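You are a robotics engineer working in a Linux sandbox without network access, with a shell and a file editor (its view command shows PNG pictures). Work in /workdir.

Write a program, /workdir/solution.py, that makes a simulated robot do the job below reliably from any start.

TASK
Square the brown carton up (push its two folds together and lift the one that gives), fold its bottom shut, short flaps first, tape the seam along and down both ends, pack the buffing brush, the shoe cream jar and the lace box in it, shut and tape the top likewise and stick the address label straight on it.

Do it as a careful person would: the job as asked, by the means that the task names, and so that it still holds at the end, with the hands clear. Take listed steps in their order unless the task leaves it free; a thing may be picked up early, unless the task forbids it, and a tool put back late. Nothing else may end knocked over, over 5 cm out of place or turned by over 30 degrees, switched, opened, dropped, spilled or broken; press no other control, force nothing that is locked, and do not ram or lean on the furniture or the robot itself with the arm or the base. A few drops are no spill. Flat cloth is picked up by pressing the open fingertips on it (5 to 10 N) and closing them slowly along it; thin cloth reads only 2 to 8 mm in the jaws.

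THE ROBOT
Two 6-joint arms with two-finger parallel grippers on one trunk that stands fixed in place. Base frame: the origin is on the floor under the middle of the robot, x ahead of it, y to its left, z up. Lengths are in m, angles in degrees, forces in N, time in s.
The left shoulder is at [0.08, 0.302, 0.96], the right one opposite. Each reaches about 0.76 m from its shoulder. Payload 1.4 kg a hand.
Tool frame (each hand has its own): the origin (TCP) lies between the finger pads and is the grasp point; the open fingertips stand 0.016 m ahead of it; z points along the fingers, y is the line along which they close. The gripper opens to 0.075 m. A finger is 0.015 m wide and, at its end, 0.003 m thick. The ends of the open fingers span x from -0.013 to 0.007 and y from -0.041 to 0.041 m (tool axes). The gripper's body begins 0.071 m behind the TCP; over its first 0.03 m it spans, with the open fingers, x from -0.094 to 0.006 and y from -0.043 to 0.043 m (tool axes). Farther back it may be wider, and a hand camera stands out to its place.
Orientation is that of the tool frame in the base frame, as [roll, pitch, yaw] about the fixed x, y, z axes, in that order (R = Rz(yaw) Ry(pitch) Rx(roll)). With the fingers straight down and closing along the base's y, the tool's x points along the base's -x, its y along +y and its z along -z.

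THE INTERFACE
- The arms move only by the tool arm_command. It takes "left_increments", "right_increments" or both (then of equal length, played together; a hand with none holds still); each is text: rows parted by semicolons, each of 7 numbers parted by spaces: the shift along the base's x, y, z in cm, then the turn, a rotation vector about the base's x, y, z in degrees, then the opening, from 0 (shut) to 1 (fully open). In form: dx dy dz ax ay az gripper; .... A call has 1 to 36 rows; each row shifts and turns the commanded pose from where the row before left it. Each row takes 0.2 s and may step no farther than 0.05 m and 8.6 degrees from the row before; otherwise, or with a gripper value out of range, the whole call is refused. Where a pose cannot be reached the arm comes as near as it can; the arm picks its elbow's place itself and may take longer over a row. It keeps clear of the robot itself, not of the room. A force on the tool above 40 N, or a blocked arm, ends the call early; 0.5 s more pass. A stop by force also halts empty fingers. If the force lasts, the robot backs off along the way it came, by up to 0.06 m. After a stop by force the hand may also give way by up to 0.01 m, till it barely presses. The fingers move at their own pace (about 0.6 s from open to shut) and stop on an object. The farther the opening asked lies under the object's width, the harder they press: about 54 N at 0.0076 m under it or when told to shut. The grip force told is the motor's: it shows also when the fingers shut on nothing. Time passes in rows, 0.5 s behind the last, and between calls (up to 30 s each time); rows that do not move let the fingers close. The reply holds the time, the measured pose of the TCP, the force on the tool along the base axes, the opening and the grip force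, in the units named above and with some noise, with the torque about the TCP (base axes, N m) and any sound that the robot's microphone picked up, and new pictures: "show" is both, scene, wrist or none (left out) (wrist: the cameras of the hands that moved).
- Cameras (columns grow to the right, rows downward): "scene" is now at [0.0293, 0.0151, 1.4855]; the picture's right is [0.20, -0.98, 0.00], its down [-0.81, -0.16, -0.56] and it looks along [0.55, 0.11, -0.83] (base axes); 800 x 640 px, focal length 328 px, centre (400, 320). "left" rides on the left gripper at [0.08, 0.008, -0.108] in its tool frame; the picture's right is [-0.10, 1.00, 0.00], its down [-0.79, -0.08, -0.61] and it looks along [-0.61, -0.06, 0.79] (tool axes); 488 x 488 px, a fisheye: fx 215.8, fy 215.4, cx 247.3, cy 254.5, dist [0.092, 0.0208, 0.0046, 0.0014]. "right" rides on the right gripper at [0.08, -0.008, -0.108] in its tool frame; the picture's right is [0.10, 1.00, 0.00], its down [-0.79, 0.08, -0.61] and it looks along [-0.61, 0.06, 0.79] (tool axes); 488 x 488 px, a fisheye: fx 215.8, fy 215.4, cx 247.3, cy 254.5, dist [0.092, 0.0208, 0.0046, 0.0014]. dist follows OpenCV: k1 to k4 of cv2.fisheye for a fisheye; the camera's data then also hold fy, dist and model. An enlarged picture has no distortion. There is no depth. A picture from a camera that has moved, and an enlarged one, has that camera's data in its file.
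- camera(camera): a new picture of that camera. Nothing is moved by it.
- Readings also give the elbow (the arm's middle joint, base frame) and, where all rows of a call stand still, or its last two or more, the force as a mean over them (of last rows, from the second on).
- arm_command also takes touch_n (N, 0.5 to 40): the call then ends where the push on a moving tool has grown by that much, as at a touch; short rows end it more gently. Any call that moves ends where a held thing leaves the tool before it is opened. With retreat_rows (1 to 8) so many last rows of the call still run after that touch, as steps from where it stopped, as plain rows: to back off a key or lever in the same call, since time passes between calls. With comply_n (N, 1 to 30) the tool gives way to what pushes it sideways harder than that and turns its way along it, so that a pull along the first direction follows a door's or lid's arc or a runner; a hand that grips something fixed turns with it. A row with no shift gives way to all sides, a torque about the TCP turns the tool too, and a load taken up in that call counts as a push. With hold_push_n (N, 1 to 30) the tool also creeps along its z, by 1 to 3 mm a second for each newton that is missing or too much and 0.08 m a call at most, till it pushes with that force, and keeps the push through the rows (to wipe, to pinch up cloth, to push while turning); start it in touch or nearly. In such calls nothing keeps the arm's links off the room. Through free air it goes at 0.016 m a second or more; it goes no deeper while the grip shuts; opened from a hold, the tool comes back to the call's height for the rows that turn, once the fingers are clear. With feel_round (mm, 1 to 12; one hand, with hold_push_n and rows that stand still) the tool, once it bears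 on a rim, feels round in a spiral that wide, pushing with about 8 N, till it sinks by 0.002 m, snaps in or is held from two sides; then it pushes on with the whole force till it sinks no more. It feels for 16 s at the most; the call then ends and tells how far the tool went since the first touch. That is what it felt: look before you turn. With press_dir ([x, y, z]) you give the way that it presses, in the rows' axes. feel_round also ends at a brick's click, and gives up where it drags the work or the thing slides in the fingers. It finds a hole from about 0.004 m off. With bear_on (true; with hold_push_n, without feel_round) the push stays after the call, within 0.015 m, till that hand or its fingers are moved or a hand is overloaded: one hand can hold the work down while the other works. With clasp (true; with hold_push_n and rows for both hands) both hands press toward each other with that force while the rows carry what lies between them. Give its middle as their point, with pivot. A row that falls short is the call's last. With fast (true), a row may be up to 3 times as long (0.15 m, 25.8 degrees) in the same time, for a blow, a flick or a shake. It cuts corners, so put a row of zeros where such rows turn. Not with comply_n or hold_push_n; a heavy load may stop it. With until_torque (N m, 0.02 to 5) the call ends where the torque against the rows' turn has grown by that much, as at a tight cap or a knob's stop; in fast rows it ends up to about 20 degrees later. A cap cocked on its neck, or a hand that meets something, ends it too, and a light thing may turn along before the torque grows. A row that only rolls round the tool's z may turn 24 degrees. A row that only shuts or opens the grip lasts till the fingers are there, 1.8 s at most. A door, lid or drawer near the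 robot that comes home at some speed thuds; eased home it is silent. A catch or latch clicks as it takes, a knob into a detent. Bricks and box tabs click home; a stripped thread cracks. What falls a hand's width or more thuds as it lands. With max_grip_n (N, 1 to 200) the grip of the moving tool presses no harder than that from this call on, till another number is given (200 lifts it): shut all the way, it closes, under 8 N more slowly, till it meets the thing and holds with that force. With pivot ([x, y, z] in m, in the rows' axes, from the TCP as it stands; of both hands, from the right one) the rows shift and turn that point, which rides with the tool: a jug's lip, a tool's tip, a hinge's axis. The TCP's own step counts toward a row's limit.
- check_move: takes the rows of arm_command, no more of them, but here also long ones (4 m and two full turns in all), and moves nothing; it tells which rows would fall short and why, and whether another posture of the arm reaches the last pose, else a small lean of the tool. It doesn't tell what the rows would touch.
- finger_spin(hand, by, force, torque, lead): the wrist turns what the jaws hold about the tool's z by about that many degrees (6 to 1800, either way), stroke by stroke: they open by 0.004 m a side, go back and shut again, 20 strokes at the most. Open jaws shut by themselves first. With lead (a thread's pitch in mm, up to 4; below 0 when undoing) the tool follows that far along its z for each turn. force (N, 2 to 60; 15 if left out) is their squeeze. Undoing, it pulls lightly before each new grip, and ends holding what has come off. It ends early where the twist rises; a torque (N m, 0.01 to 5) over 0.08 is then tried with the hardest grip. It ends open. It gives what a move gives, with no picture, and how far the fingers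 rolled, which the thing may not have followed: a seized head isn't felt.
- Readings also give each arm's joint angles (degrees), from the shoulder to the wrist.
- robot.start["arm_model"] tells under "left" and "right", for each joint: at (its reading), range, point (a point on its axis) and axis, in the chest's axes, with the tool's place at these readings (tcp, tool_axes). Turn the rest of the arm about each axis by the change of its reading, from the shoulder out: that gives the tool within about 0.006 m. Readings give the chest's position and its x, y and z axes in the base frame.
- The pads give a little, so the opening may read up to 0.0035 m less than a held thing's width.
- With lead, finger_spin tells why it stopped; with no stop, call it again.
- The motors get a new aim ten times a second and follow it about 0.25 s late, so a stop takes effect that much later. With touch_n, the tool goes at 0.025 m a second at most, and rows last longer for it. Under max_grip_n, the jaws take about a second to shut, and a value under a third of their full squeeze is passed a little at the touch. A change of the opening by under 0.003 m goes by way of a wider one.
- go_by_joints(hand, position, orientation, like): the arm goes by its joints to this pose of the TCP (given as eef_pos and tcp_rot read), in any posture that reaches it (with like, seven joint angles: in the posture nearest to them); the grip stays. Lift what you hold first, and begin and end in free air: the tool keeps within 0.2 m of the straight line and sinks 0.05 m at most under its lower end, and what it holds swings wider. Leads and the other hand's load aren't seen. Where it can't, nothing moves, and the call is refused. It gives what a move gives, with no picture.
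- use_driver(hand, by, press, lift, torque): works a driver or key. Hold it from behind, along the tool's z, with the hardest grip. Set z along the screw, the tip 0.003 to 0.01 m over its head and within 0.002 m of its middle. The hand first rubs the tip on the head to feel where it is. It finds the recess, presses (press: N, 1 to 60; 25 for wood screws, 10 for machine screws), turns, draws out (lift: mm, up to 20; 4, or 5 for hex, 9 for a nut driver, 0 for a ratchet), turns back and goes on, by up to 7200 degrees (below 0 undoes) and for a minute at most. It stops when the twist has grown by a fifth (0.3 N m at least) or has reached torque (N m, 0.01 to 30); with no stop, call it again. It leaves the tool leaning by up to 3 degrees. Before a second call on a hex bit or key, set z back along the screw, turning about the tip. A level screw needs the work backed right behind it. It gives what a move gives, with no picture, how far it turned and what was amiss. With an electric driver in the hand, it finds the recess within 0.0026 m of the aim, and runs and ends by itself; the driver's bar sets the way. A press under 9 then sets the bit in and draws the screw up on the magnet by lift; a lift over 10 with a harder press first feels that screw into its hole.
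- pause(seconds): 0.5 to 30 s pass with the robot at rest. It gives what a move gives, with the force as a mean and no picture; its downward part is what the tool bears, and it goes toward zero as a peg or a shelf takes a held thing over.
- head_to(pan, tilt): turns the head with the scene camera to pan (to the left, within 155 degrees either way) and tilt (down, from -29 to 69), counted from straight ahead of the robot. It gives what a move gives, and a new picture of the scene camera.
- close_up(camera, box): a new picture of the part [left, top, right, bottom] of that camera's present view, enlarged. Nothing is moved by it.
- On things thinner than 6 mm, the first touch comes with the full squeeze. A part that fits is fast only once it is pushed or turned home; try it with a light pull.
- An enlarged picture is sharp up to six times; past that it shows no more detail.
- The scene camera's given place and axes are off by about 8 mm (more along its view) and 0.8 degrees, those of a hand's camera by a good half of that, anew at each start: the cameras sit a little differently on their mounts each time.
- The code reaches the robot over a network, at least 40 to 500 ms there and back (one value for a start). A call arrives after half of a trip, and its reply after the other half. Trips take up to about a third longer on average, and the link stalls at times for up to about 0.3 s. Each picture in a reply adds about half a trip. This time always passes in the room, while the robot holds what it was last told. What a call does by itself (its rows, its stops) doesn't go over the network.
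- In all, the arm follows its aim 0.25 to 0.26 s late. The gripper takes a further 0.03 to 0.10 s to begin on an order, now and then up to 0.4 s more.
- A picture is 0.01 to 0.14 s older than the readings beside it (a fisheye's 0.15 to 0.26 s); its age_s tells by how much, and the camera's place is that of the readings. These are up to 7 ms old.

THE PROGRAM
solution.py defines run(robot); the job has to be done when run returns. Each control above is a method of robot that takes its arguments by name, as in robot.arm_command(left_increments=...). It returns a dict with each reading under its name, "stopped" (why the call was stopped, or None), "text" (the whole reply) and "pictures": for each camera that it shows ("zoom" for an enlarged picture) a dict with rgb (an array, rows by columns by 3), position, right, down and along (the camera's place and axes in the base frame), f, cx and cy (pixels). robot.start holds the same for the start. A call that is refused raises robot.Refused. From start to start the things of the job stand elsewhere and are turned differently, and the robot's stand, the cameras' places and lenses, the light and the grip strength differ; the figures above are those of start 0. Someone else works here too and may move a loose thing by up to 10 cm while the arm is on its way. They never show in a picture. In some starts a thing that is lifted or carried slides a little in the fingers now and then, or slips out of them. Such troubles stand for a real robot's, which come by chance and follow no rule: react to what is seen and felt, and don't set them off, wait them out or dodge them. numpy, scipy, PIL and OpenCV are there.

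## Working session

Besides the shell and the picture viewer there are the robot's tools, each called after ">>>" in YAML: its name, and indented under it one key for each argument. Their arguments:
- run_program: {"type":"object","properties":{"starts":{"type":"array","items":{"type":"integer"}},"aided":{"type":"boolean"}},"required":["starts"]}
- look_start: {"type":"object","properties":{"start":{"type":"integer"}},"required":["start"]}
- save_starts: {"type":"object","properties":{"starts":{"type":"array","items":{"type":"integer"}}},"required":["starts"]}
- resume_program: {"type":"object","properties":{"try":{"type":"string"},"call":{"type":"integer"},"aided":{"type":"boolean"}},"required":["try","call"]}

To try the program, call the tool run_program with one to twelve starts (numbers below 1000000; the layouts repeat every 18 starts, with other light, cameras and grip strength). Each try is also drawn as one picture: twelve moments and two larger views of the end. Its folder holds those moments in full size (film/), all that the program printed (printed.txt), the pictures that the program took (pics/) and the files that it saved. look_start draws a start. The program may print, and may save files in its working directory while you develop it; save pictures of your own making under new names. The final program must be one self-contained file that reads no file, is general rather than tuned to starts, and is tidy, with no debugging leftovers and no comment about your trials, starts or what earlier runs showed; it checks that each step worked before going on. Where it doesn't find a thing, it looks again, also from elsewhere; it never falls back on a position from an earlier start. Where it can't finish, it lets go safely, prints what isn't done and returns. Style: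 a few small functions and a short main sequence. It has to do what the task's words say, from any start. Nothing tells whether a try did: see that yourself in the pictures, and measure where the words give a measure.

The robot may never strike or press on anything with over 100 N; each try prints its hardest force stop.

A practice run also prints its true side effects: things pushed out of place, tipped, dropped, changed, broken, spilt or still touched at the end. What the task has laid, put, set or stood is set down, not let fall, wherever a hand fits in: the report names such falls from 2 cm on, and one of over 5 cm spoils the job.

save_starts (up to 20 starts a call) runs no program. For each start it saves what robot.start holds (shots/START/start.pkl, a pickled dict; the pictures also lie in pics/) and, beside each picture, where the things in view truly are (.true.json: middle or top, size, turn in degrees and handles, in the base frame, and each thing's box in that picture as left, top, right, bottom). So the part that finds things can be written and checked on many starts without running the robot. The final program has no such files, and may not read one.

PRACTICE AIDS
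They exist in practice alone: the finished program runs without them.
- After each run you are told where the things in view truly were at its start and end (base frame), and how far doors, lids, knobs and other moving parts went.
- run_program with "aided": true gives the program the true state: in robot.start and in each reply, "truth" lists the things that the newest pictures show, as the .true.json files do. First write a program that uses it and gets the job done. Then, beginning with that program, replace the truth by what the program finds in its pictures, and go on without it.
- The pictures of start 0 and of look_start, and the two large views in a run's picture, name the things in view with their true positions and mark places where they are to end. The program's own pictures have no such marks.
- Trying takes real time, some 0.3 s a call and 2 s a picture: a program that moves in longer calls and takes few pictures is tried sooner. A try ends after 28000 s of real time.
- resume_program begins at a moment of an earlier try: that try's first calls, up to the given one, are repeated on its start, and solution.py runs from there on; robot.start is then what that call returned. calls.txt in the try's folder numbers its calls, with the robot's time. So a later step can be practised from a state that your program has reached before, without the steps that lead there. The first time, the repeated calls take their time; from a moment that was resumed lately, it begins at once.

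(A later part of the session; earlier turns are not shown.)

>>> run_program:
  starts: [7,10,13,14,0,1,5,12]
  aided: true

```text
start 7: the program ran to its end; ended at 440 s after 232 calls; force stops 0; side effects: none; picture: runs/076_start7/film.png
truly, at the start (base frame, m): buffing brush middle [0.284, 0.287, 0.757], turned -11.0 degrees; brown carton inside top [0.365, 0.104, 0.818], turned -88.0 degrees; shoe cream jar middle [0.468, -0.39, 0.76], turned 88.0 degrees; lace box middle [0.284, 0.387, 0.752], turned -175.0 degrees; address label middle [0.428, 0.343, 0.815], turned -91.0 degrees; brown carton back bottom flap middle [0.326, -0.048, 0.751], turned to 0.0 degrees (shut 90.0, open 0.0); brown carton front bottom flap middle [0.321, 0.102, 0.742], turned to 0.0 degrees (shut 90.0, open 0.0); brown carton back wall middle [0.415, -0.045, 0.751], turned to 178.0 degrees (shut 90.0, open 0.0); brown carton left bottom flap middle [0.323, 0.137, 0.748], turned to 0.0 degrees (shut 90.0, open 0.0); label feeder middle [0.454, 0.342, 0.777], turned -91.0 degrees; brown carton left wall middle [0.408, 0.14, 0.748], turned to 2.0 degrees (shut 90.0, open 0.0); brown carton back top flap middle [0.503, -0.042, 0.751], turned to 0.0 degrees (shut 90.0, open 0.0); brown carton front top flap middle [0.498, 0.108, 0.742], turned to 0.0 degrees (shut 90.0, open 0.0); brown carton left top flap middle [0.493, 0.143, 0.748], turned to 0.0 degrees (shut 90.0, open 0.0); red tape gun middle [0.441, -0.264, 0.769], turned 1.0 degrees
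truly, at the end (base frame, m): buffing brush middle [0.284, 0.287, 0.757], turned -11.0 degrees; brown carton inside top [0.365, 0.104, 0.818], turned -88.0 degrees; shoe cream jar middle [0.381, -0.385, 0.761], turned 82.0 degrees; lace box middle [0.284, 0.387, 0.752], turned -175.0 degrees; address label middle [0.428, 0.343, 0.815], turned -91.0 degrees; label feeder middle [0.454, 0.342, 0.777], turned -91.0 degrees; brown carton left bottom flap middle [0.323, 0.137, 0.748], turned to 0.0 degrees (shut 90.0, open 0.0); brown carton left wall middle [0.408, 0.14, 0.748], turned to 2.0 degrees (shut 90.0, open 0.0); brown carton front bottom flap middle [0.321, 0.102, 0.742], turned to 0.0 degrees (shut 90.0, open 0.0); brown carton right bottom flap middle [0.331, -0.083, 0.744], turned to -0.0 degrees (shut 90.0, open 0.0); red tape gun middle [0.49, -0.501, 0.769], turned -100.0 degrees; brown carton left top flap middle [0.493, 0.143, 0.748], turned to 0.0 degrees (shut 90.0, open 0.0); brown carton back bottom flap middle [0.326, -0.048, 0.751], turned to 0.0 degrees (shut 90.0, open 0.0); brown carton right wall middle [0.416, -0.08, 0.744], turned to 2.0 degrees (shut 90.0, open 0.0); brown carton front top flap middle [0.498, 0.108, 0.742], turned to 0.0 degrees (shut 90.0, open 0.0); brown carton back wall middle [0.415, -0.045, 0.751], turned to 178.0 degrees (shut 90.0, open 0.0)
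truly, parts that move: brown carton back bottom flap turns from 90 (shut) to 0 (open) degrees: 0 at the start, 0 to 0 on the way, 0 at the end; brown carton front bottom flap turns from 90 (shut) to 0 (open) degrees: 0 at the start, 0 to 0 on the way, 0 at the end; brown carton back wall turns from 90 (shut) to 0 (open) degrees: 178 at the start, 178 to 178 on the way, 178 at the end; brown carton left bottom flap turns from 90 (shut) to 0 (open) degrees: 0 at the start, 0 to 0 on the way, 0 at the end; brown carton left wall turns from 90 (shut) to 0 (open) degrees: 2 at the start, 2 to 2 on the way, 2 at the end; brown carton back top flap turns from 90 (shut) to 0 (open) degrees: 0 at the start, 0 to 0 on the way, 0 at the end; brown carton front top flap turns from 90 (shut) to 0 (open) degrees: 0 at the start, 0 to 0 on the way, 0 at the end; brown carton left top flap turns from 90 (shut) to 0 (open) degrees: 0 at the start, 0 to 0 on the way, 0 at the end
Trouble: the tape gun is not where it was put.
Trouble: the tape gun does not stay where it is.
Trouble: the tape gun does not stay where it is.
GAVE UP 2 lay the tape gun ready

start 10: the program ran to its end; ended at 394 s after 231 calls; force stops 0; side effects: none; picture: runs/076_start10/film.png
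truly, at the start (base frame, m): buffing brush middle [0.268, 0.209, 0.757], turned -34.0 degrees; brown carton inside top [0.342, 0.01, 0.818], turned -90.0 degrees; shoe cream jar middle [0.354, -0.534, 0.76], turned 30.0 degrees; lace box middle [0.381, 0.361, 0.752], turned -94.0 degrees; address label middle [0.482, 0.235, 0.815], turned -90.0 degrees; brown carton back bottom flap middle [0.298, -0.14, 0.751], turned to 0.0 degrees (shut 90.0, open 0.0); brown carton back wall middle [0.387, -0.14, 0.751], turned to 178.0 degrees (shut 90.0, open 0.0); brown carton front bottom flap middle [0.298, 0.01, 0.742], turned to 0.0 degrees (shut 90.0, open 0.0); brown carton left bottom flap middle [0.302, 0.045, 0.748], turned to 0.0 degrees (shut 90.0, open 0.0); brown carton back top flap middle [0.476, -0.14, 0.751], turned to 0.0 degrees (shut 90.0, open 0.0); brown carton left wall middle [0.387, 0.045, 0.748], turned to 2.0 degrees (shut 90.0, open 0.0); label feeder middle [0.508, 0.235, 0.777], turned -90.0 degrees; brown carton front top flap middle [0.476, 0.01, 0.742], turned to 0.0 degrees (shut 90.0, open 0.0); red tape gun middle [0.411, -0.351, 0.769], turned 10.0 degrees; brown carton left top flap middle [0.472, 0.045, 0.748], turned to 0.0 degrees (shut 90.0, open 0.0)
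truly, at the end (base frame, m): brown carton middle [0.365, -0.014, 0.742], turned -80.0 degrees; buffing brush middle [0.265, 0.387, 0.757], turned -94.0 degrees; brown carton inside top [0.321, -0.022, 0.818], turned -80.0 degrees; shoe cream jar middle [0.354, -0.534, 0.76], turned 30.0 degrees; lace box middle [0.381, 0.361, 0.752], turned -94.0 degrees; address label middle [0.482, 0.235, 0.815], turned -90.0 degrees; brown carton back bottom flap middle [0.305, -0.177, 0.751], turned to 0.4 degrees (shut 90.0, open 0.0); brown carton back wall middle [0.392, -0.161, 0.751], turned to 178.0 degrees (shut 90.0, open 0.0); label feeder middle [0.508, 0.235, 0.777], turned -90.0 degrees; brown carton back top flap middle [0.48, -0.145, 0.751], turned to -0.0 degrees (shut 90.0, open 0.0); red tape gun middle [0.498, -0.487, 0.769], turned -104.0 degrees; brown carton front bottom flap middle [0.278, -0.03, 0.742], turned to 0.1 degrees (shut 90.0, open 0.0); brown carton left wall middle [0.359, 0.021, 0.748], turned to 2.0 degrees (shut 90.0, open 0.0); brown carton left top flap middle [0.442, 0.036, 0.748], turned to -0.2 degrees (shut 90.0, open 0.0); brown carton left bottom flap middle [0.275, 0.006, 0.748], turned to 0.2 degrees (shut 90.0, open 0.0); brown carton front top flap middle [0.453, 0.002, 0.742], turned to 0.6 degrees (shut 90.0, open 0.0)
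truly, parts that move: brown carton back bottom flap turns from 90 (shut) to 0 (open) degrees: 0 at the start, 0 to 0.4 on the way, 0.4 at the end; brown carton back wall turns from 90 (shut) to 0 (open) degrees: 178 at the start, 178 to 178 on the way, 178 at the end; brown carton front bottom flap turns from 90 (shut) to 0 (open) degrees: 0 at the start, -0.1 to 0.3 on the way, 0.1 at the end; brown carton left bottom flap turns from 90 (shut) to 0 (open) degrees: 0 at the start, 0 to 0.2 on the way, 0.2 at the end; brown carton back top flap turns from 90 (shut) to 0 (open) degrees: 0 at the start, -0.1 to 0 on the way, -0 at the end; brown carton left wall turns from 90 (shut) to 0 (open) degrees: 2 at the start, 2 to 2 on the way, 2 at the end; brown carton front top flap turns from 90 (shut) to 0 (open) degrees: 0 at the start, 0 to 0.6 on the way, 0.6 at the end; brown carton left top flap turns from 90 (shut) to 0 (open) degrees: 0 at the start, -0.3 to 0 on the way, -0.2 at the end
Trouble: the carton does not open.
Trouble: the carton does not open.
Trouble: the carton does not open.
GAVE UP 5 square the carton up

start 13: the program ran to its end; ended at 418 s after 248 calls; force stops 0; side effects: none; picture: runs/076_start13/film.png
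truly, at the start (base frame, m): buffing brush middle [0.346, 0.162, 0.757], turned 52.0 degrees; brown carton inside top [0.35, -0.024, 0.818], turned -93.0 degrees; shoe cream jar middle [0.3, -0.527, 0.76], turned -60.0 degrees; lace box middle [0.329, 0.315, 0.752], turned 134.0 degrees; address label middle [0.496, 0.193, 0.815], turned -94.0 degrees; brown carton back bottom flap middle [0.298, -0.172, 0.751], turned to 0.0 degrees (shut 90.0, open 0.0); brown carton back wall middle [0.387, -0.176, 0.751], turned to 178.0 degrees (shut 90.0, open 0.0); brown carton left bottom flap middle [0.311, 0.013, 0.748], turned to 0.0 degrees (shut 90.0, open 0.0); brown carton front bottom flap middle [0.306, -0.022, 0.742], turned to 0.0 degrees (shut 90.0, open 0.0); brown carton left wall middle [0.396, 0.009, 0.748], turned to 2.0 degrees (shut 90.0, open 0.0); brown carton back top flap middle [0.475, -0.181, 0.751], turned to 0.0 degrees (shut 90.0, open 0.0); label feeder middle [0.522, 0.191, 0.777], turned -94.0 degrees; brown carton front top flap middle [0.483, -0.031, 0.742], turned to 0.0 degrees (shut 90.0, open 0.0); brown carton left top flap middle [0.481, 0.004, 0.748], turned to 0.0 degrees (shut 90.0, open 0.0); red tape gun middle [0.443, -0.365, 0.769], turned 15.0 degrees; leaflet middle [0.729, -0.075, 0.873], turned -91.0 degrees
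truly, at the end (base frame, m): brown carton middle [0.374, -0.05, 0.742], turned -81.0 degrees; buffing brush middle [0.445, 0.357, 0.757], turned -9.0 degrees; brown carton inside top [0.33, -0.058, 0.818], turned -81.0 degrees; shoe cream jar middle [0.3, -0.527, 0.76], turned -60.0 degrees; lace box middle [0.328, 0.369, 0.752], turned 74.0 degrees; address label middle [0.496, 0.193, 0.815], turned -94.0 degrees; brown carton back bottom flap middle [0.311, -0.213, 0.751], turned to 0.3 degrees (shut 90.0, open 0.0); brown carton back wall middle [0.398, -0.198, 0.751], turned to 178.0 degrees (shut 90.0, open 0.0); brown carton back top flap middle [0.486, -0.184, 0.751], turned to 0.5 degrees (shut 90.0, open 0.0); label feeder middle [0.522, 0.191, 0.777], turned -94.0 degrees; red tape gun middle [0.493, -0.483, 0.769], turned -105.0 degrees; brown carton front bottom flap middle [0.286, -0.065, 0.742], turned to 0.9 degrees (shut 90.0, open 0.0); brown carton left bottom flap middle [0.284, -0.03, 0.749], turned to -0.5 degrees (shut 90.0, open 0.0); brown carton left wall middle [0.368, -0.016, 0.748], turned to 2.0 degrees (shut 90.0, open 0.0); brown carton front top flap middle [0.461, -0.036, 0.742], turned to 0.4 degrees (shut 90.0, open 0.0); brown carton left top flap middle [0.452, -0.002, 0.748], turned to -0.2 degrees (shut 90.0, open 0.0)
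truly, parts that move: brown carton back bottom flap turns from 90 (shut) to 0 (open) degrees: 0 at the start, 0 to 0.6 on the way, 0.3 at the end; brown carton back wall turns from 90 (shut) to 0 (open) degrees: 178 at the start, 178 to 178 on the way, 178 at the end; brown carton left bottom flap turns from 90 (shut) to 0 (open) degrees: 0 at the start, -0.5 to 0.4 on the way, -0.5 at the end; brown carton front bottom flap turns from 90 (shut) to 0 (open) degrees: 0 at the start, 0 to 0.9 on the way, 0.9 at the end; brown carton left wall turns from 90 (shut) to 0 (open) degrees: 2 at the start, 2 to 2 on the way, 2 at the end; brown carton back top flap turns from 90 (shut) to 0 (open) degrees: 0 at the start, 0 to 0.5 on the way, 0.5 at the end; brown carton front top flap turns from 90 (shut) to 0 (open) degrees: 0 at the start, 0 to 0.6 on the way, 0.4 at the end; brown carton left top flap turns from 90 (shut) to 0 (open) degrees: 0 at the start, -0.7 to 0 on the way, -0.2 at the end
Trouble: the carton does not open.
Trouble: the carton does not open.
Trouble: the carton does not open.
GAVE UP 5 square the carton up

start 14: the program ran to its end; ended at 472 s after 264 calls; force stops 0; side effects: none; picture: runs/076_start14/film.png
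truly, at the start (base frame, m): buffing brush middle [0.392, 0.166, 0.757], turned -3.0 degrees; brown carton inside top [0.372, -0.023, 0.818], turned -85.0 degrees; shoe cream jar middle [0.402, -0.534, 0.76], turned -166.0 degrees; lace box middle [0.396, 0.291, 0.752], turned 132.0 degrees; address label middle [0.518, 0.237, 0.815], turned -98.0 degrees; brown carton back bottom flap middle [0.341, -0.176, 0.751], turned to 0.0 degrees (shut 90.0, open 0.0); brown carton front bottom flap middle [0.328, -0.027, 0.742], turned to 0.0 degrees (shut 90.0, open 0.0); brown carton left bottom flap middle [0.329, 0.009, 0.748], turned to 0.0 degrees (shut 90.0, open 0.0); brown carton back wall middle [0.429, -0.169, 0.751], turned to 178.0 degrees (shut 90.0, open 0.0); brown carton left wall middle [0.413, 0.016, 0.748], turned to 2.0 degrees (shut 90.0, open 0.0); brown carton back top flap middle [0.518, -0.161, 0.751], turned to 0.0 degrees (shut 90.0, open 0.0); brown carton front top flap middle [0.505, -0.012, 0.742], turned to 0.0 degrees (shut 90.0, open 0.0); brown carton left top flap middle [0.498, 0.023, 0.748], turned to 0.0 degrees (shut 90.0, open 0.0); label feeder middle [0.543, 0.233, 0.777], turned -98.0 degrees; red tape gun middle [0.556, -0.381, 0.769], turned 8.0 degrees; leaflet middle [0.736, -0.05, 0.873], turned -89.0 degrees
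truly, at the end (base frame, m): brown carton middle [0.388, -0.069, 0.742], turned -84.0 degrees; buffing brush middle [0.444, 0.38, 0.757], turned -63.0 degrees; brown carton inside top [0.343, -0.074, 0.819], turned -84.0 degrees; shoe cream jar middle [0.348, -0.497, 0.761], turned -163.0 degrees; lace box middle [0.548, 0.378, 0.752], turned 134.0 degrees; address label middle [0.518, 0.237, 0.815], turned -98.0 degrees; brown carton back bottom flap middle [0.315, -0.227, 0.751], turned to 0.7 degrees (shut 90.0, open 0.0); brown carton back wall middle [0.404, -0.218, 0.751], turned to 178.0 degrees (shut 90.0, open 0.0); label feeder middle [0.543, 0.233, 0.777], turned -98.0 degrees; brown carton back top flap middle [0.492, -0.208, 0.751], turned to -0.0 degrees (shut 90.0, open 0.0); red tape gun middle [0.487, -0.491, 0.769], turned -106.0 degrees; brown carton front bottom flap middle [0.299, -0.078, 0.742], turned to 0.6 degrees (shut 90.0, open 0.0); brown carton left bottom flap middle [0.3, -0.043, 0.749], turned to -0.3 degrees (shut 90.0, open 0.0); brown carton left wall middle [0.384, -0.034, 0.748], turned to 2.0 degrees (shut 90.0, open 0.0); brown carton front top flap middle [0.476, -0.059, 0.742], turned to 0.6 degrees (shut 90.0, open 0.0); brown carton left top flap middle [0.468, -0.025, 0.748], turned to -0.3 degrees (shut 90.0, open 0.0)
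truly, parts that move: brown carton back bottom flap turns from 90 (shut) to 0 (open) degrees: 0 at the start, 0 to 0.7 on the way, 0.7 at the end; brown carton front bottom flap turns from 90 (shut) to 0 (open) degrees: 0 at the start, -0.1 to 0.6 on the way, 0.6 at the end; brown carton left bottom flap turns from 90 (shut) to 0 (open) degrees: 0 at the start, -0.3 to 0.3 on the way, -0.3 at the end; brown carton back wall turns from 90 (shut) to 0 (open) degrees: 178 at the start, 177.9 to 178 on the way, 178 at the end; brown carton left wall turns from 90 (shut) to 0 (open) degrees: 2 at the start, 2 to 2.1 on the way, 2 at the end; brown carton back top flap turns from 90 (shut) to 0 (open) degrees: 0 at the start, 0 to 0.5 on the way, -0 at the end; brown carton front top flap turns from 90 (shut) to 0 (open) degrees: 0 at the start, 0 to 0.6 on the way, 0.6 at the end; brown carton left top flap turns from 90 (shut) to 0 (open) degrees: 0 at the start, -0.3 to 0.2 on the way, -0.3 at the end
Trouble: the carton does not open.
Trouble: the carton does not open.
Trouble: the carton does not open.
GAVE UP 5 square the carton up

start 0: the program ran to its end; ended at 213 s after 150 calls; force stops 0; side effects: none; picture: runs/076_start0/film.png
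truly, at the start (base frame, m): buffing brush middle [0.44, 0.364, 0.757], turned -118.0 degrees; brown carton inside top [0.431, 0.107, 0.818], turned -110.0 degrees; shoe cream jar middle [0.56, -0.323, 0.76], turned 17.0 degrees; lace box middle [0.391, 0.545, 0.752], turned 121.0 degrees; address label middle [0.589, 0.418, 0.815], turned -76.0 degrees; brown carton back bottom flap middle [0.339, -0.019, 0.751], turned to 0.0 degrees (shut 90.0, open 0.0); brown carton back wall middle [0.422, -0.049, 0.751], turned to 178.0 degrees (shut 90.0, open 0.0); brown carton left bottom flap middle [0.405, 0.154, 0.748], turned to 0.0 degrees (shut 90.0, open 0.0); brown carton front bottom flap middle [0.39, 0.122, 0.742], turned to 0.0 degrees (shut 90.0, open 0.0); brown carton back top flap middle [0.506, -0.079, 0.751], turned to 0.0 degrees (shut 90.0, open 0.0); brown carton left wall middle [0.485, 0.125, 0.748], turned to 2.0 degrees (shut 90.0, open 0.0); label feeder middle [0.615, 0.424, 0.777], turned -76.0 degrees; red tape gun middle [0.54, -0.18, 0.769], turned 12.0 degrees; brown carton front top flap middle [0.557, 0.062, 0.742], turned to 0.0 degrees (shut 90.0, open 0.0); brown carton left top flap middle [0.565, 0.096, 0.748], turned to 0.0 degrees (shut 90.0, open 0.0)
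truly, at the end (base frame, m): buffing brush middle [0.44, 0.364, 0.757], turned -118.0 degrees; brown carton inside top [0.431, 0.107, 0.818], turned -110.0 degrees; shoe cream jar middle [0.388, -0.362, 0.761], turned 18.0 degrees; lace box middle [0.391, 0.545, 0.752], turned 121.0 degrees; address label middle [0.589, 0.418, 0.815], turned -76.0 degrees; brown carton left bottom flap middle [0.405, 0.154, 0.748], turned to 0.0 degrees (shut 90.0, open 0.0); brown carton front bottom flap middle [0.39, 0.122, 0.742], turned to 0.0 degrees (shut 90.0, open 0.0); brown carton right wall middle [0.41, -0.082, 0.744], turned to 2.0 degrees (shut 90.0, open 0.0); brown carton left wall middle [0.485, 0.125, 0.748], turned to 2.0 degrees (shut 90.0, open 0.0); brown carton right bottom flap middle [0.331, -0.053, 0.744], turned to -0.0 degrees (shut 90.0, open 0.0); red tape gun middle [0.54, -0.18, 0.769], turned 12.0 degrees; brown carton back wall middle [0.422, -0.049, 0.751], turned to 178.0 degrees (shut 90.0, open 0.0); brown carton back bottom flap middle [0.339, -0.019, 0.751], turned to 0.0 degrees (shut 90.0, open 0.0); label feeder middle [0.615, 0.424, 0.777], turned -76.0 degrees; brown carton back top flap middle [0.506, -0.079, 0.751], turned to 0.0 degrees (shut 90.0, open 0.0); brown carton left top flap middle [0.565, 0.096, 0.748], turned to 0.0 degrees (shut 90.0, open 0.0)
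truly, parts that move: brown carton back bottom flap turns from 90 (shut) to 0 (open) degrees: 0 at the start, 0 to 0 on the way, 0 at the end; brown carton back wall turns from 90 (shut) to 0 (open) degrees: 178 at the start, 178 to 178 on the way, 178 at the end; brown carton left bottom flap turns from 90 (shut) to 0 (open) degrees: 0 at the start, 0 to 0 on the way, 0 at the end; brown carton front bottom flap turns from 90 (shut) to 0 (open) degrees: 0 at the start, 0 to 0 on the way, 0 at the end; brown carton back top flap turns from 90 (shut) to 0 (open) degrees: 0 at the start, 0 to 0 on the way, 0 at the end; brown carton left wall turns from 90 (shut) to 0 (open) degrees: 2 at the start, 2 to 2 on the way, 2 at the end; brown carton front top flap turns from 90 (shut) to 0 (open) degrees: 0 at the start, 0 to 0 on the way, 0 at the end; brown carton left top flap turns from 90 (shut) to 0 (open) degrees: 0 at the start, 0 to 0 on the way, 0 at the end
Trouble: the tape gun is out of reach.
Trouble: the tape gun is out of reach.
Trouble: the tape gun is out of reach.
GAVE UP 2 lay the tape gun ready

start 1: the program ran to its end; ended at 194 s after 137 calls; force stops 0; side effects: none; picture: runs/076_start1/film.png
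truly, at the start (base frame, m): brown carton middle [0.401, -0.001, 0.742], turned -66.0 degrees; buffing brush middle [0.368, 0.178, 0.757], turned 0.0 degrees; brown carton inside top [0.36, -0.02, 0.818], turned -66.0 degrees; shoe cream jar middle [0.507, -0.47, 0.76], turned 24.0 degrees; lace box middle [0.339, 0.3, 0.752], turned -146.0 degrees; address label middle [0.502, 0.29, 0.815], turned -75.0 degrees; brown carton front bottom flap middle [0.32, -0.038, 0.742], turned to 0.0 degrees (shut 90.0, open 0.0); brown carton left bottom flap middle [0.309, -0.004, 0.748], turned to 0.0 degrees (shut 90.0, open 0.0); brown carton back bottom flap middle [0.382, -0.174, 0.751], turned to 0.0 degrees (shut 90.0, open 0.0); brown carton left wall middle [0.387, 0.031, 0.748], turned to 2.0 degrees (shut 90.0, open 0.0); brown carton back wall middle [0.463, -0.138, 0.751], turned to 178.0 degrees (shut 90.0, open 0.0); brown carton left top flap middle [0.464, 0.066, 0.748], turned to 0.0 degrees (shut 90.0, open 0.0); label feeder middle [0.527, 0.297, 0.777], turned -75.0 degrees; brown carton front top flap middle [0.482, 0.035, 0.742], turned to 0.0 degrees (shut 90.0, open 0.0); brown carton back top flap middle [0.544, -0.101, 0.751], turned to 0.0 degrees (shut 90.0, open 0.0); red tape gun middle [0.445, -0.332, 0.769], turned -1.0 degrees
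truly, at the end (base frame, m): brown carton middle [0.401, -0.001, 0.742], turned -66.0 degrees; buffing brush middle [0.368, 0.178, 0.757], turned 0.0 degrees; brown carton inside top [0.36, -0.02, 0.818], turned -66.0 degrees; shoe cream jar middle [0.576, -0.525, 0.761], turned 23.0 degrees; lace box middle [0.339, 0.3, 0.752], turned -146.0 degrees; address label middle [0.502, 0.29, 0.815], turned -75.0 degrees; red tape gun middle [0.445, -0.332, 0.769], turned -1.0 degrees; brown carton back bottom flap middle [0.382, -0.174, 0.751], turned to 0.0 degrees (shut 90.0, open 0.0); label feeder middle [0.527, 0.297, 0.777], turned -75.0 degrees; brown carton back wall middle [0.463, -0.138, 0.751], turned to 178.0 degrees (shut 90.0, open 0.0); brown carton front bottom flap middle [0.32, -0.038, 0.742], turned to 0.0 degrees (shut 90.0, open 0.0); brown carton left wall middle [0.387, 0.031, 0.748], turned to 2.0 degrees (shut 90.0, open 0.0); brown carton left top flap middle [0.464, 0.066, 0.748], turned to 0.0 degrees (shut 90.0, open 0.0); brown carton left bottom flap middle [0.309, -0.004, 0.748], turned to 0.0 degrees (shut 90.0, open 0.0); brown carton back top flap middle [0.544, -0.101, 0.751], turned to 0.0 degrees (shut 90.0, open 0.0); brown carton front top flap middle [0.482, 0.035, 0.742], turned to 0.0 degrees (shut 90.0, open 0.0)
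truly, parts that move: brown carton front bottom flap turns from 90 (shut) to 0 (open) degrees: 0 at the start, 0 to 0 on the way, 0 at the end; brown carton left bottom flap turns from 90 (shut) to 0 (open) degrees: 0 at the start, 0 to 0 on the way, 0 at the end; brown carton back bottom flap turns from 90 (shut) to 0 (open) degrees: 0 at the start, 0 to 0 on the way, 0 at the end; brown carton left wall turns from 90 (shut) to 0 (open) degrees: 2 at the start, 2 to 2 on the way, 2 at the end; brown carton back wall turns from 90 (shut) to 0 (open) degrees: 178 at the start, 178 to 178 on the way, 178 at the end; brown carton left top flap turns from 90 (shut) to 0 (open) degrees: 0 at the start, 0 to 0 on the way, 0 at the end; brown carton front top flap turns from 90 (shut) to 0 (open) degrees: 0 at the start, 0 to 0 on the way, 0 at the end; brown carton back top flap turns from 90 (shut) to 0 (open) degrees: 0 at the start, 0 to 0 on the way, 0 at the end
Trouble: the right arm cannot reach so far.
Trouble: the right arm cannot reach so far.
Trouble: the shoe cream jar is out of reach.
Trouble: the shoe cream jar is out of reach.
GAVE UP 1 make room on the right

start 5: the program ran to its end; ended at 426 s after 249 calls; force stops 0; side effects: none; picture: runs/076_start5/film.png
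truly, at the start (base frame, m): brown carton middle [0.505, 0.037, 0.742], turned -103.0 degrees; buffing brush middle [0.428, 0.237, 0.757], turned -156.0 degrees; brown carton inside top [0.462, 0.047, 0.818], turned -103.0 degrees; shoe cream jar middle [0.427, -0.47, 0.76], turned -97.0 degrees; lace box middle [0.468, 0.376, 0.752], turned 17.0 degrees; address label middle [0.579, 0.255, 0.815], turned -95.0 degrees; brown carton back bottom flap middle [0.384, -0.088, 0.751], turned to 0.0 degrees (shut 90.0, open 0.0); brown carton right bottom flap middle [0.38, -0.123, 0.744], turned to -0.0 degrees (shut 90.0, open 0.0); brown carton back wall middle [0.47, -0.109, 0.751], turned to 178.0 degrees (shut 90.0, open 0.0); brown carton front bottom flap middle [0.419, 0.057, 0.742], turned to 0.0 degrees (shut 90.0, open 0.0); brown carton left bottom flap middle [0.431, 0.091, 0.748], turned to 0.0 degrees (shut 90.0, open 0.0); brown carton back top flap middle [0.557, -0.13, 0.751], turned to 0.0 degrees (shut 90.0, open 0.0); brown carton left wall middle [0.513, 0.071, 0.748], turned to 2.0 degrees (shut 90.0, open 0.0); brown carton front top flap middle [0.592, 0.016, 0.742], turned to 0.0 degrees (shut 90.0, open 0.0); brown carton left top flap middle [0.596, 0.051, 0.748], turned to 0.0 degrees (shut 90.0, open 0.0); red tape gun middle [0.609, -0.294, 0.769], turned 2.0 degrees
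truly, at the end (base frame, m): brown carton middle [0.412, -0.073, 0.742], turned -98.0 degrees; buffing brush middle [0.445, 0.46, 0.757], turned -156.0 degrees; brown carton inside top [0.368, -0.067, 0.819], turned -98.0 degrees; shoe cream jar middle [0.402, -0.392, 0.761], turned -101.0 degrees; lace box middle [0.468, 0.376, 0.752], turned 17.0 degrees; address label middle [0.579, 0.255, 0.815], turned -95.0 degrees; brown carton back bottom flap middle [0.303, -0.209, 0.75], turned to 0.7 degrees (shut 90.0, open 0.0); brown carton back wall middle [0.391, -0.221, 0.751], turned to 178.0 degrees (shut 90.0, open 0.0); brown carton back top flap middle [0.479, -0.234, 0.751], turned to 0.5 degrees (shut 90.0, open 0.0); red tape gun middle [0.492, -0.477, 0.769], turned -112.0 degrees; brown carton front bottom flap middle [0.324, -0.06, 0.742], turned to -0.2 degrees (shut 90.0, open 0.0); brown carton left bottom flap middle [0.333, -0.026, 0.748], turned to 0.4 degrees (shut 90.0, open 0.0); label feeder middle [0.605, 0.253, 0.777], turned -95.0 degrees; brown carton left wall middle [0.417, -0.038, 0.748], turned to 2.0 degrees (shut 90.0, open 0.0); brown carton front top flap middle [0.5, -0.085, 0.742], turned to 0.7 degrees (shut 90.0, open 0.0); brown carton left top flap middle [0.501, -0.05, 0.749], turned to -0.5 degrees (shut 90.0, open 0.0)
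truly, parts that move: brown carton back bottom flap turns from 90 (shut) to 0 (open) degrees: 0 at the start, 0 to 0.8 on the way, 0.7 at the end; brown carton right bottom flap turns from 90 (shut) to 0 (open) degrees: -0 at the start, -0 to -0 on the way, -0 at the end; brown carton back wall turns from 90 (shut) to 0 (open) degrees: 178 at the start, 177.9 to 178 on the way, 178 at the end; brown carton front bottom flap turns from 90 (shut) to 0 (open) degrees: 0 at the start, -0.2 to 0.1 on the way, -0.2 at the end; brown carton left bottom flap turns from 90 (shut) to 0 (open) degrees: 0 at the start, 0 to 0.4 on the way, 0.4 at the end; brown carton back top flap turns from 90 (shut) to 0 (open) degrees: 0 at the start, 0 to 0.6 on the way, 0.5 at the end; brown carton left wall turns from 90 (shut) to 0 (open) degrees: 2 at the start, 2 to 2.1 on the way, 2 at the end; brown carton front top flap turns from 90 (shut) to 0 (open) degrees: 0 at the start, 0 to 1 on the way, 0.7 at the end
Trouble: the carton does not open.
Trouble: the carton does not open.
Trouble: the carton does not open.
GAVE UP 5 square the carton up

start 12: the program ran to its end; ended at 799 s after 455 calls; force stops 3, the hardest at 51 N; side effects: none; picture: runs/076_start12/film.png
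truly, at the start (base frame, m): brown carton middle [0.387, 0.06, 0.742], turned -90.0 degrees; buffing brush middle [0.393, 0.254, 0.757], turned 100.0 degrees; brown carton inside top [0.342, 0.06, 0.818], turned -90.0 degrees; shoe cream jar middle [0.425, -0.432, 0.76], turned 83.0 degrees; lace box middle [0.283, 0.348, 0.752], turned 100.0 degrees; address label middle [0.482, 0.285, 0.815], turned -90.0 degrees; brown carton back bottom flap middle [0.298, -0.09, 0.751], turned to 0.0 degrees (shut 90.0, open 0.0); label feeder middle [0.508, 0.285, 0.777], turned -90.0 degrees; brown carton back wall middle [0.387, -0.09, 0.751], turned to 178.0 degrees (shut 90.0, open 0.0); brown carton front bottom flap middle [0.298, 0.06, 0.742], turned to 0.0 degrees (shut 90.0, open 0.0); brown carton left bottom flap middle [0.302, 0.095, 0.748], turned to 0.0 degrees (shut 90.0, open 0.0); brown carton left wall middle [0.387, 0.095, 0.748], turned to 2.0 degrees (shut 90.0, open 0.0); brown carton back top flap middle [0.476, -0.09, 0.751], turned to 0.0 degrees (shut 90.0, open 0.0); brown carton left top flap middle [0.472, 0.095, 0.748], turned to 0.0 degrees (shut 90.0, open 0.0); brown carton front top flap middle [0.476, 0.06, 0.742], turned to 0.0 degrees (shut 90.0, open 0.0); red tape gun middle [0.411, -0.301, 0.769], turned 10.0 degrees
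truly, at the end (base frame, m): brown carton middle [0.391, -0.047, 0.792], turned -94.0 degrees; buffing brush middle [0.414, 0.387, 0.757], turned 71.0 degrees; brown carton inside top [0.314, -0.042, 0.748], turned -94.0 degrees; shoe cream jar middle [0.367, -0.435, 0.761], turned 80.0 degrees; lace box middle [0.283, 0.348, 0.752], turned 100.0 degrees; address label middle [0.482, 0.285, 0.815], turned -90.0 degrees; brown carton right top flap middle [0.308, -0.152, 0.877], turned to 7.1 degrees (shut 90.0, open 0.0); brown carton right wall middle [0.307, -0.157, 0.792], turned to 87.5 degrees (shut 90.0, open 0.0); brown carton left top flap middle [0.321, 0.062, 0.877], turned to 7.2 degrees (shut 90.0, open 0.0); label feeder middle [0.508, 0.285, 0.777], turned -90.0 degrees; brown carton back top flap middle [0.238, -0.043, 0.881], turned to 1.2 degrees (shut 90.0, open 0.0); brown carton front top flap middle [0.391, -0.047, 0.881], turned to -0.2 degrees (shut 90.0, open 0.0); brown carton right bottom flap middle [0.308, -0.118, 0.745], turned to 89.8 degrees (shut 90.0, open 0.0); brown carton left wall middle [0.321, 0.067, 0.792], turned to 87.5 degrees (shut 90.0, open 0.0); red tape gun middle [0.49, -0.479, 0.769], turned -105.0 degrees; brown carton back wall middle [0.237, -0.043, 0.792], turned to 92.5 degrees (shut 90.0, open 0.0)
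truly, parts that move: brown carton back bottom flap turns from 90 (shut) to 0 (open) degrees: 0 at the start, -1.5 to 90.3 on the way, 90.1 at the end; brown carton back wall turns from 90 (shut) to 0 (open) degrees: 178 at the start, 45 to 178 on the way, 92.5 at the end; brown carton front bottom flap turns from 90 (shut) to 0 (open) degrees: 0 at the start, -1.5 to 90.4 on the way, 90.1 at the end; brown carton left bottom flap turns from 90 (shut) to 0 (open) degrees: 0 at the start, 0 to 144.7 on the way, 89.8 at the end; brown carton left wall turns from 90 (shut) to 0 (open) degrees: 2 at the start, 2 to 135 on the way, 87.5 at the end; brown carton back top flap turns from 90 (shut) to 0 (open) degrees: 0 at the start, -0.6 to 1.4 on the way, 1.2 at the end; brown carton left top flap turns from 90 (shut) to 0 (open) degrees: 0 at the start, 0 to 21 on the way, 7.2 at the end; brown carton front top flap turns from 90 (shut) to 0 (open) degrees: 0 at the start, -1.1 to 2.4 on the way, -0.2 at the end
Trouble: stopped in row 1 (left hand): the force on the tool passed its limit at 51 N (the readings are from after the stop); the commanded pose is now the measured one.
Trouble: stopped in row 1 (left hand): the force on the tool passed its limit at 47 N (the readings are from after the stop); the commanded pose is now the measured one.
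Trouble: stopped in row 1 (left hand): the force on the tool passed its limit at 40 N (the readings are from after the stop); the commanded pose is now the measured one.
Trouble: a pose was out of reach.
Trouble: stopped in row 4 (left hand): the arm was blocked (forearm on something outside); the commanded pose is now the measured one.
Trouble: the carton does not look as it should.
Trouble: the carton does not look as it should.
GAVE UP 14 lay it on its side
```

```bash
cd /workdir; for s in 10 5 12; do echo "-- $s"; awk '/== 5/{p=1} /== 6/{p=0} p' runs/076_start$s/log.txt | grep -E "take_folds|crack|FAILED|true.*Kw|>>" | head -$([ $s = 10 ] && echo 24 || echo 13) | tail -$([ $s = 10 ] && echo 21 || echo 10) | cut -c1-150; done
```

```text
-- 10
[160 t280]       . take_folds:1212 l 317 142 740 lag 4 -1 -5 g0 | r 389 -246 741 lag -0 -0 -13 g41
[161 t281]       . take_folds:1214 l 317 142 742 lag 0 1 -2 g0 | r 390 -245 747 lag -1 -1 2 g41
[162 t282]       . take_folds:1216 r 386 -246 748 lag 3 -1 1 g41
[163 t283]       . take_folds:1216 r 388 -246 749 lag 0 -1 -0 g41
[164 t286]       . take_folds:1217 r 387 -220 746 lag -6 18 3 g41
[165 t288]       . crack:1224 l 316 148 737 lag 1 -6 4 g0 | r 393 -225 744 lag -6 5 2 g42 off 92/24
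[166 t290]       . crack:1226 r 395 -221 792 lag -3 2 -3 g42 off 88/22
[166 t290] FAILED ('the carton does not open',) [('run', 1922), ('carry_out', 1805), ('square_up', 1267), ('crack', 1227)]
[167 t290] true (362 40 11) z757 tilt 8 Kw:178
[175 t303]   carton (381 -82 13) [-96.] 0.97 0.011 spill -0.00 true (370 -2 12) z742 tilt 0 Kw:178
[186 t322]       . take_folds:1208 l 323 141 840 lag -2 -3 -0 g0 | r 378 -253 811 lag 3 1 -1 g41
[187 t323]       . take_folds:1210 l 321 141 765 lag -0 -4 -0 g0 | r 376 -251 759 lag 4 -1 1 g41
[188 t324]       . take_folds:1211 l 320 138 763 lag 1 -1 2 g0 | r 378 -252 759 lag 2 1 1 g41
[189 t326]       . take_folds:1212 l 317 138 740 lag 4 -0 -5 g0 | r 380 -252 741 lag 1 0 -13 g41
[190 t327]       . take_folds:1214 l 316 137 741 lag 0 1 -2 g0 | r 378 -252 748 lag 3 -0 1 g41
[191 t328]       . take_folds:1216 r 383 -252 750 lag -2 1 -1 g41
[192 t329]       . take_folds:1216 r 379 -251 749 lag 2 -1 -0 g41
[193 t330]       . take_folds:1216 r 383 -252 749 lag -2 1 0 g41
[194 t332]       . take_folds:1217 r 379 -225 746 lag -6 17 3 g41
[195 t335]       . crack:1224 l 316 142 738 lag 1 -5 4 g0 | r 386 -231 746 lag -7 6 -0 g42 off 91/25
[196 t337]       . crack:1226 r 388 -226 799 lag -3 1 -8 g42 off 85/22
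-- 5
[176 t302]       . take_folds:1212 l 421 112 741 lag 6 -1 -6 g0 | r 440 -279 742 lag -3 -4 -14 g40
[177 t304]       . take_folds:1214 l 420 111 743 lag 0 1 -2 g0 | r 440 -280 753 lag -3 -2 -3 g41
[178 t304]       . take_folds:1216 r 440 -281 752 lag -2 -1 -1 g41
[179 t305]       . take_folds:1216 r 439 -283 751 lag -1 0 -1 g41
[180 t306]       . take_folds:1216 r 437 -283 751 lag 0 1 -1 g41
[181 t309]       . take_folds:1217 r 433 -256 743 lag 3 18 7 g41
[182 t311]       . crack:1224 l 418 103 741 lag 3 7 2 g0 | r 426 -207 769 lag 7 -49 -26 g41
[183 t315]       . crack:1226 r 421 -169 860 lag 5 -31 -46 g41
[183 t315] FAILED ('the carton does not open',) [('run', 1922), ('carry_out', 1805), ('square_up', 1267), ('crack', 1227)]
[184 t315] true (441 0 0) z791 tilt 27 Kw:178
-- 12
[208 t337]       . take_folds:1212 l 349 124 740 lag 3 0 -5 g0 | r 352 -269 741 lag 1 -0 -13 g40
[209 t339]       . take_folds:1214 l 349 123 742 lag 1 1 -2 g0 | r 351 -269 748 lag 1 -1 1 g41
[210 t340]       . take_folds:1216 r 353 -270 750 lag -1 0 -1 g41
[211 t340]       . take_folds:1216 r 351 -271 749 lag 2 1 0 g41
[212 t341]       . take_folds:1216 r 353 -270 749 lag -1 1 0 g41
[213 t344]       . take_folds:1217 r 352 -243 749 lag 1 18 1 g41
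[214 t346]       . crack:1224 l 349 128 738 lag 0 -5 4 g0 | r 352 -251 745 lag 0 9 3 g42 off 92/27
[215 t348]       . crack:1226 r 356 -228 818 lag -4 -17 -28 g41
[216 t348]   peek crack true (364 13 1) z743 tilt 0 Kw:140 lw:40 rw:40 
[226 t372]   carton (358 -41 2) [-8.] 0.96 0.014 spill 0.01 true (357 -32 2) z742 tilt 0 Kw:99 lw:81 rw:81
```

```bash
cd /workdir; echo 7; awk '/== 2/{p=1} p' runs/076_start7/log.txt | cut -c1-130 | head -48; echo 0;  awk '/== 2/{p=1} p' runs/076_start0/log.txt | cut -c1-130 | head -22
```

```text
7
[130 t239] == 2 lay the tape gun ready real 272
[131 t242]       . hover:978 r 395 -288 857 lag 2 1 5 g48
[132 t243]       . hover:979 r 397 -288 823 lag 0 1 4 g48
[133 t244]       . look_down:966 r 396 -287 822 lag 1 -0 5 g48
[135 t246]   locate tape gun wrist (440 -265 1) 0.92 0.00 true (441 -264 1) z769 tilt 0
[136 t248]       . take:994 r 392 -284 764 lag 2 -0 3 g48
[137 t249]       . take:995 r 390 -284 764 lag 3 -0 3 g48
[138 t251]       . take:996 r 390 -285 764 lag 3 0 3 g22
[140 t254]       . take:1002 r 400 -283 865 lag -7 -1 -3 g22
[140 t254]   picked tape gun gap 0.0217
[141 t260]       . put:1039 r 495 -453 809 lag -5 23 -22 g22
[142 t261]       . put:1040 r 495 -449 803 lag -5 19 -16 g22
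[143 t262]       . put:1043 r 496 -440 779 lag -6 10 -14 g22
[144 t264]       . release:1032 r 490 -424 756 lag 0 -6 9 g48
[145 t265]       . release:1033 r 490 -424 756 lag 0 -6 9 g48
[146 t267]       . put:1046 r 487 -414 839 lag 3 -16 23 g48
[146 t267]   put (495 -480 -105)
[147 t272]       . move_gun:1120 r 287 -317 962 lag 2 -14 13 g48
[148 t272]   locate tape gun  None None true (490 -501 -100) z769 tilt 0
[149 t274]       . whole_table:849 l 303 330 969 lag 1 1 0 g75 | r 287 -317 962 lag 2 -15 13 g48
[150 t278]       . whole_table:849 l 120 570 971 lag 0 -1 -0 g75 | r 120 -563 961 lag -14 -8 14 g48
[152 t282]       . whole_table:851 l 306 330 970 lag -2 1 -0 g75 | r 288 -318 962 lag 1 -14 13 g48
[152 t282]   locate tape gun  (493 -507 -101) 0.92 0.00 true (490 -501 -100) z769 tilt 0
[152 t282] FAILED ('the tape gun is not where it was put',) [('<module>', 74), ('run', 1922), ('carry_out', 1805), ('park_gun', 17
[152 t282]  l 306 330 970 lag -2 1 -0 | r 288 -318 962 lag 1 -14 13
[153 t282] Kw:178
[154 t284]       . back_off:1776 r 288 -319 962 lag -0 1 -0 g48
[155 t286]       . back_off:1777 r 290 -321 999 lag -1 -0 1 g48
[156 t287]       . back_off:1776 l 306 330 970 lag -0 -0 -0 g75
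[157 t288]       . back_off:1777 l 305 331 999 lag 1 -1 1 g75
[158 t290]       . retire:1790 r 290 -335 975 lag -1 3 -1 g48
[159 t291]       . retire:1790 l 306 331 972 lag -3 -0 -2 g75
[160 t295]       . hover:978 r 482 -457 863 lag 2 -1 -1 g48
[161 t297]       . hover:979 r 482 -457 827 lag 3 -0 -0 g48
[162 t298]       . look_down:966 r 484 -456 825 lag 0 -1 2 g48
[164 t299]   locate tape gun wrist (490 -325 79) 0.99 0.00 true (490 -501 -100) z769 tilt 0
[165 t301]       . hover:986 r 482 -456 855 lag 3 -1 7 g48
[166 t309]       . hover:978 r 492 -374 857 lag 6 -1 5 g48
[167 t310]       . hover:979 r 498 -375 827 lag 1 -0 -0 g48
[169 t312]   locate tape gun wrist (495 -505 -100) 0.96 0.00 true (490 -501 -100) z769 tilt 0
[170 t313]       . hover:986 r 497 -374 858 lag 2 -1 4 g48
[171 t321]       . hover:978 r 486 -455 860 lag -2 -0 2 g48
[172 t322]       . hover:979 r 482 -454 825 lag 3 -1 2 g48
[173 t323]       . look_down:966 r 483 -454 824 lag 2 -1 3 g48
[175 t324]   locate tape gun wrist (491 -326 79) 0.99 0.00 true (490 -501 -100) z769 tilt 0
[176 t326]       . hover:986 r 483 -455 853 lag 2 -0 9 g48
[177 t334]       . hover:978 r 495 -375 857 lag 4 -0 5 g48
[178 t335]       . hover:979 r 498 -376 826 lag 1 1 1 g48
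0
[123 t187] == 2 lay the tape gun ready real 237
[124 t190]       . hover:978 r 492 -207 861 lag -1 1 1 g48
[125 t191]       . hover:979 r 491 -208 826 lag 0 3 1 g48
[126 t191]       . look_down:966 r 491 -207 825 lag 0 2 2 g48
[128 t192]   locate tape gun wrist (371 -247 -169) 0.98 0.01 true (540 -180 12) z769 tilt 0
[129 t194]       . hover:986 r 490 -207 855 lag 1 1 7 g48
[129 t194] FAILED ('the tape gun is out of reach',) [('move_gun', 1119), ('shift', 1050), ('pick', 1009), ('hover', 977)]
[129 t194]  l 295 330 974 lag -1 0 1 | r 490 -207 855 lag 1 1 7
[130 t194] Kw:178
[131 t195]       . back_off:1776 r 489 -208 855 lag 1 1 0 g48
[132 t196]       . back_off:1777 r 481 -210 913 lag -0 1 0 g48
[133 t197]       . back_off:1776 l 295 331 974 lag 0 -1 0 g75
[134 t198]       . back_off:1777 l 294 331 998 lag 1 -1 2 g75
[135 t200]       . retire:1790 r 302 -325 979 lag -1 -0 -7 g48
[136 t201]       . retire:1790 l 295 331 979 lag -1 -0 -4 g75
[136 t201] FAILED ('the tape gun is out of reach',) [('move_gun', 1119), ('shift', 1050), ('pick', 1009), ('hover', 977)]
[136 t201]  l 295 331 979 lag 0 0 0 | r 302 -325 979 lag 0 0 -0
[137 t201] Kw:178
[138 t202]       . back_off:1776 r 302 -325 979 lag 0 0 -0 g48
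[139 t203]       . back_off:1777 r 297 -324 1000 lag 5 -1 0 g48
[140 t204]       . back_off:1776 l 295 331 979 lag 0 0 0 g75
[141 t205]       . back_off:1777 l 295 331 998 lag 0 -0 2 g75
```

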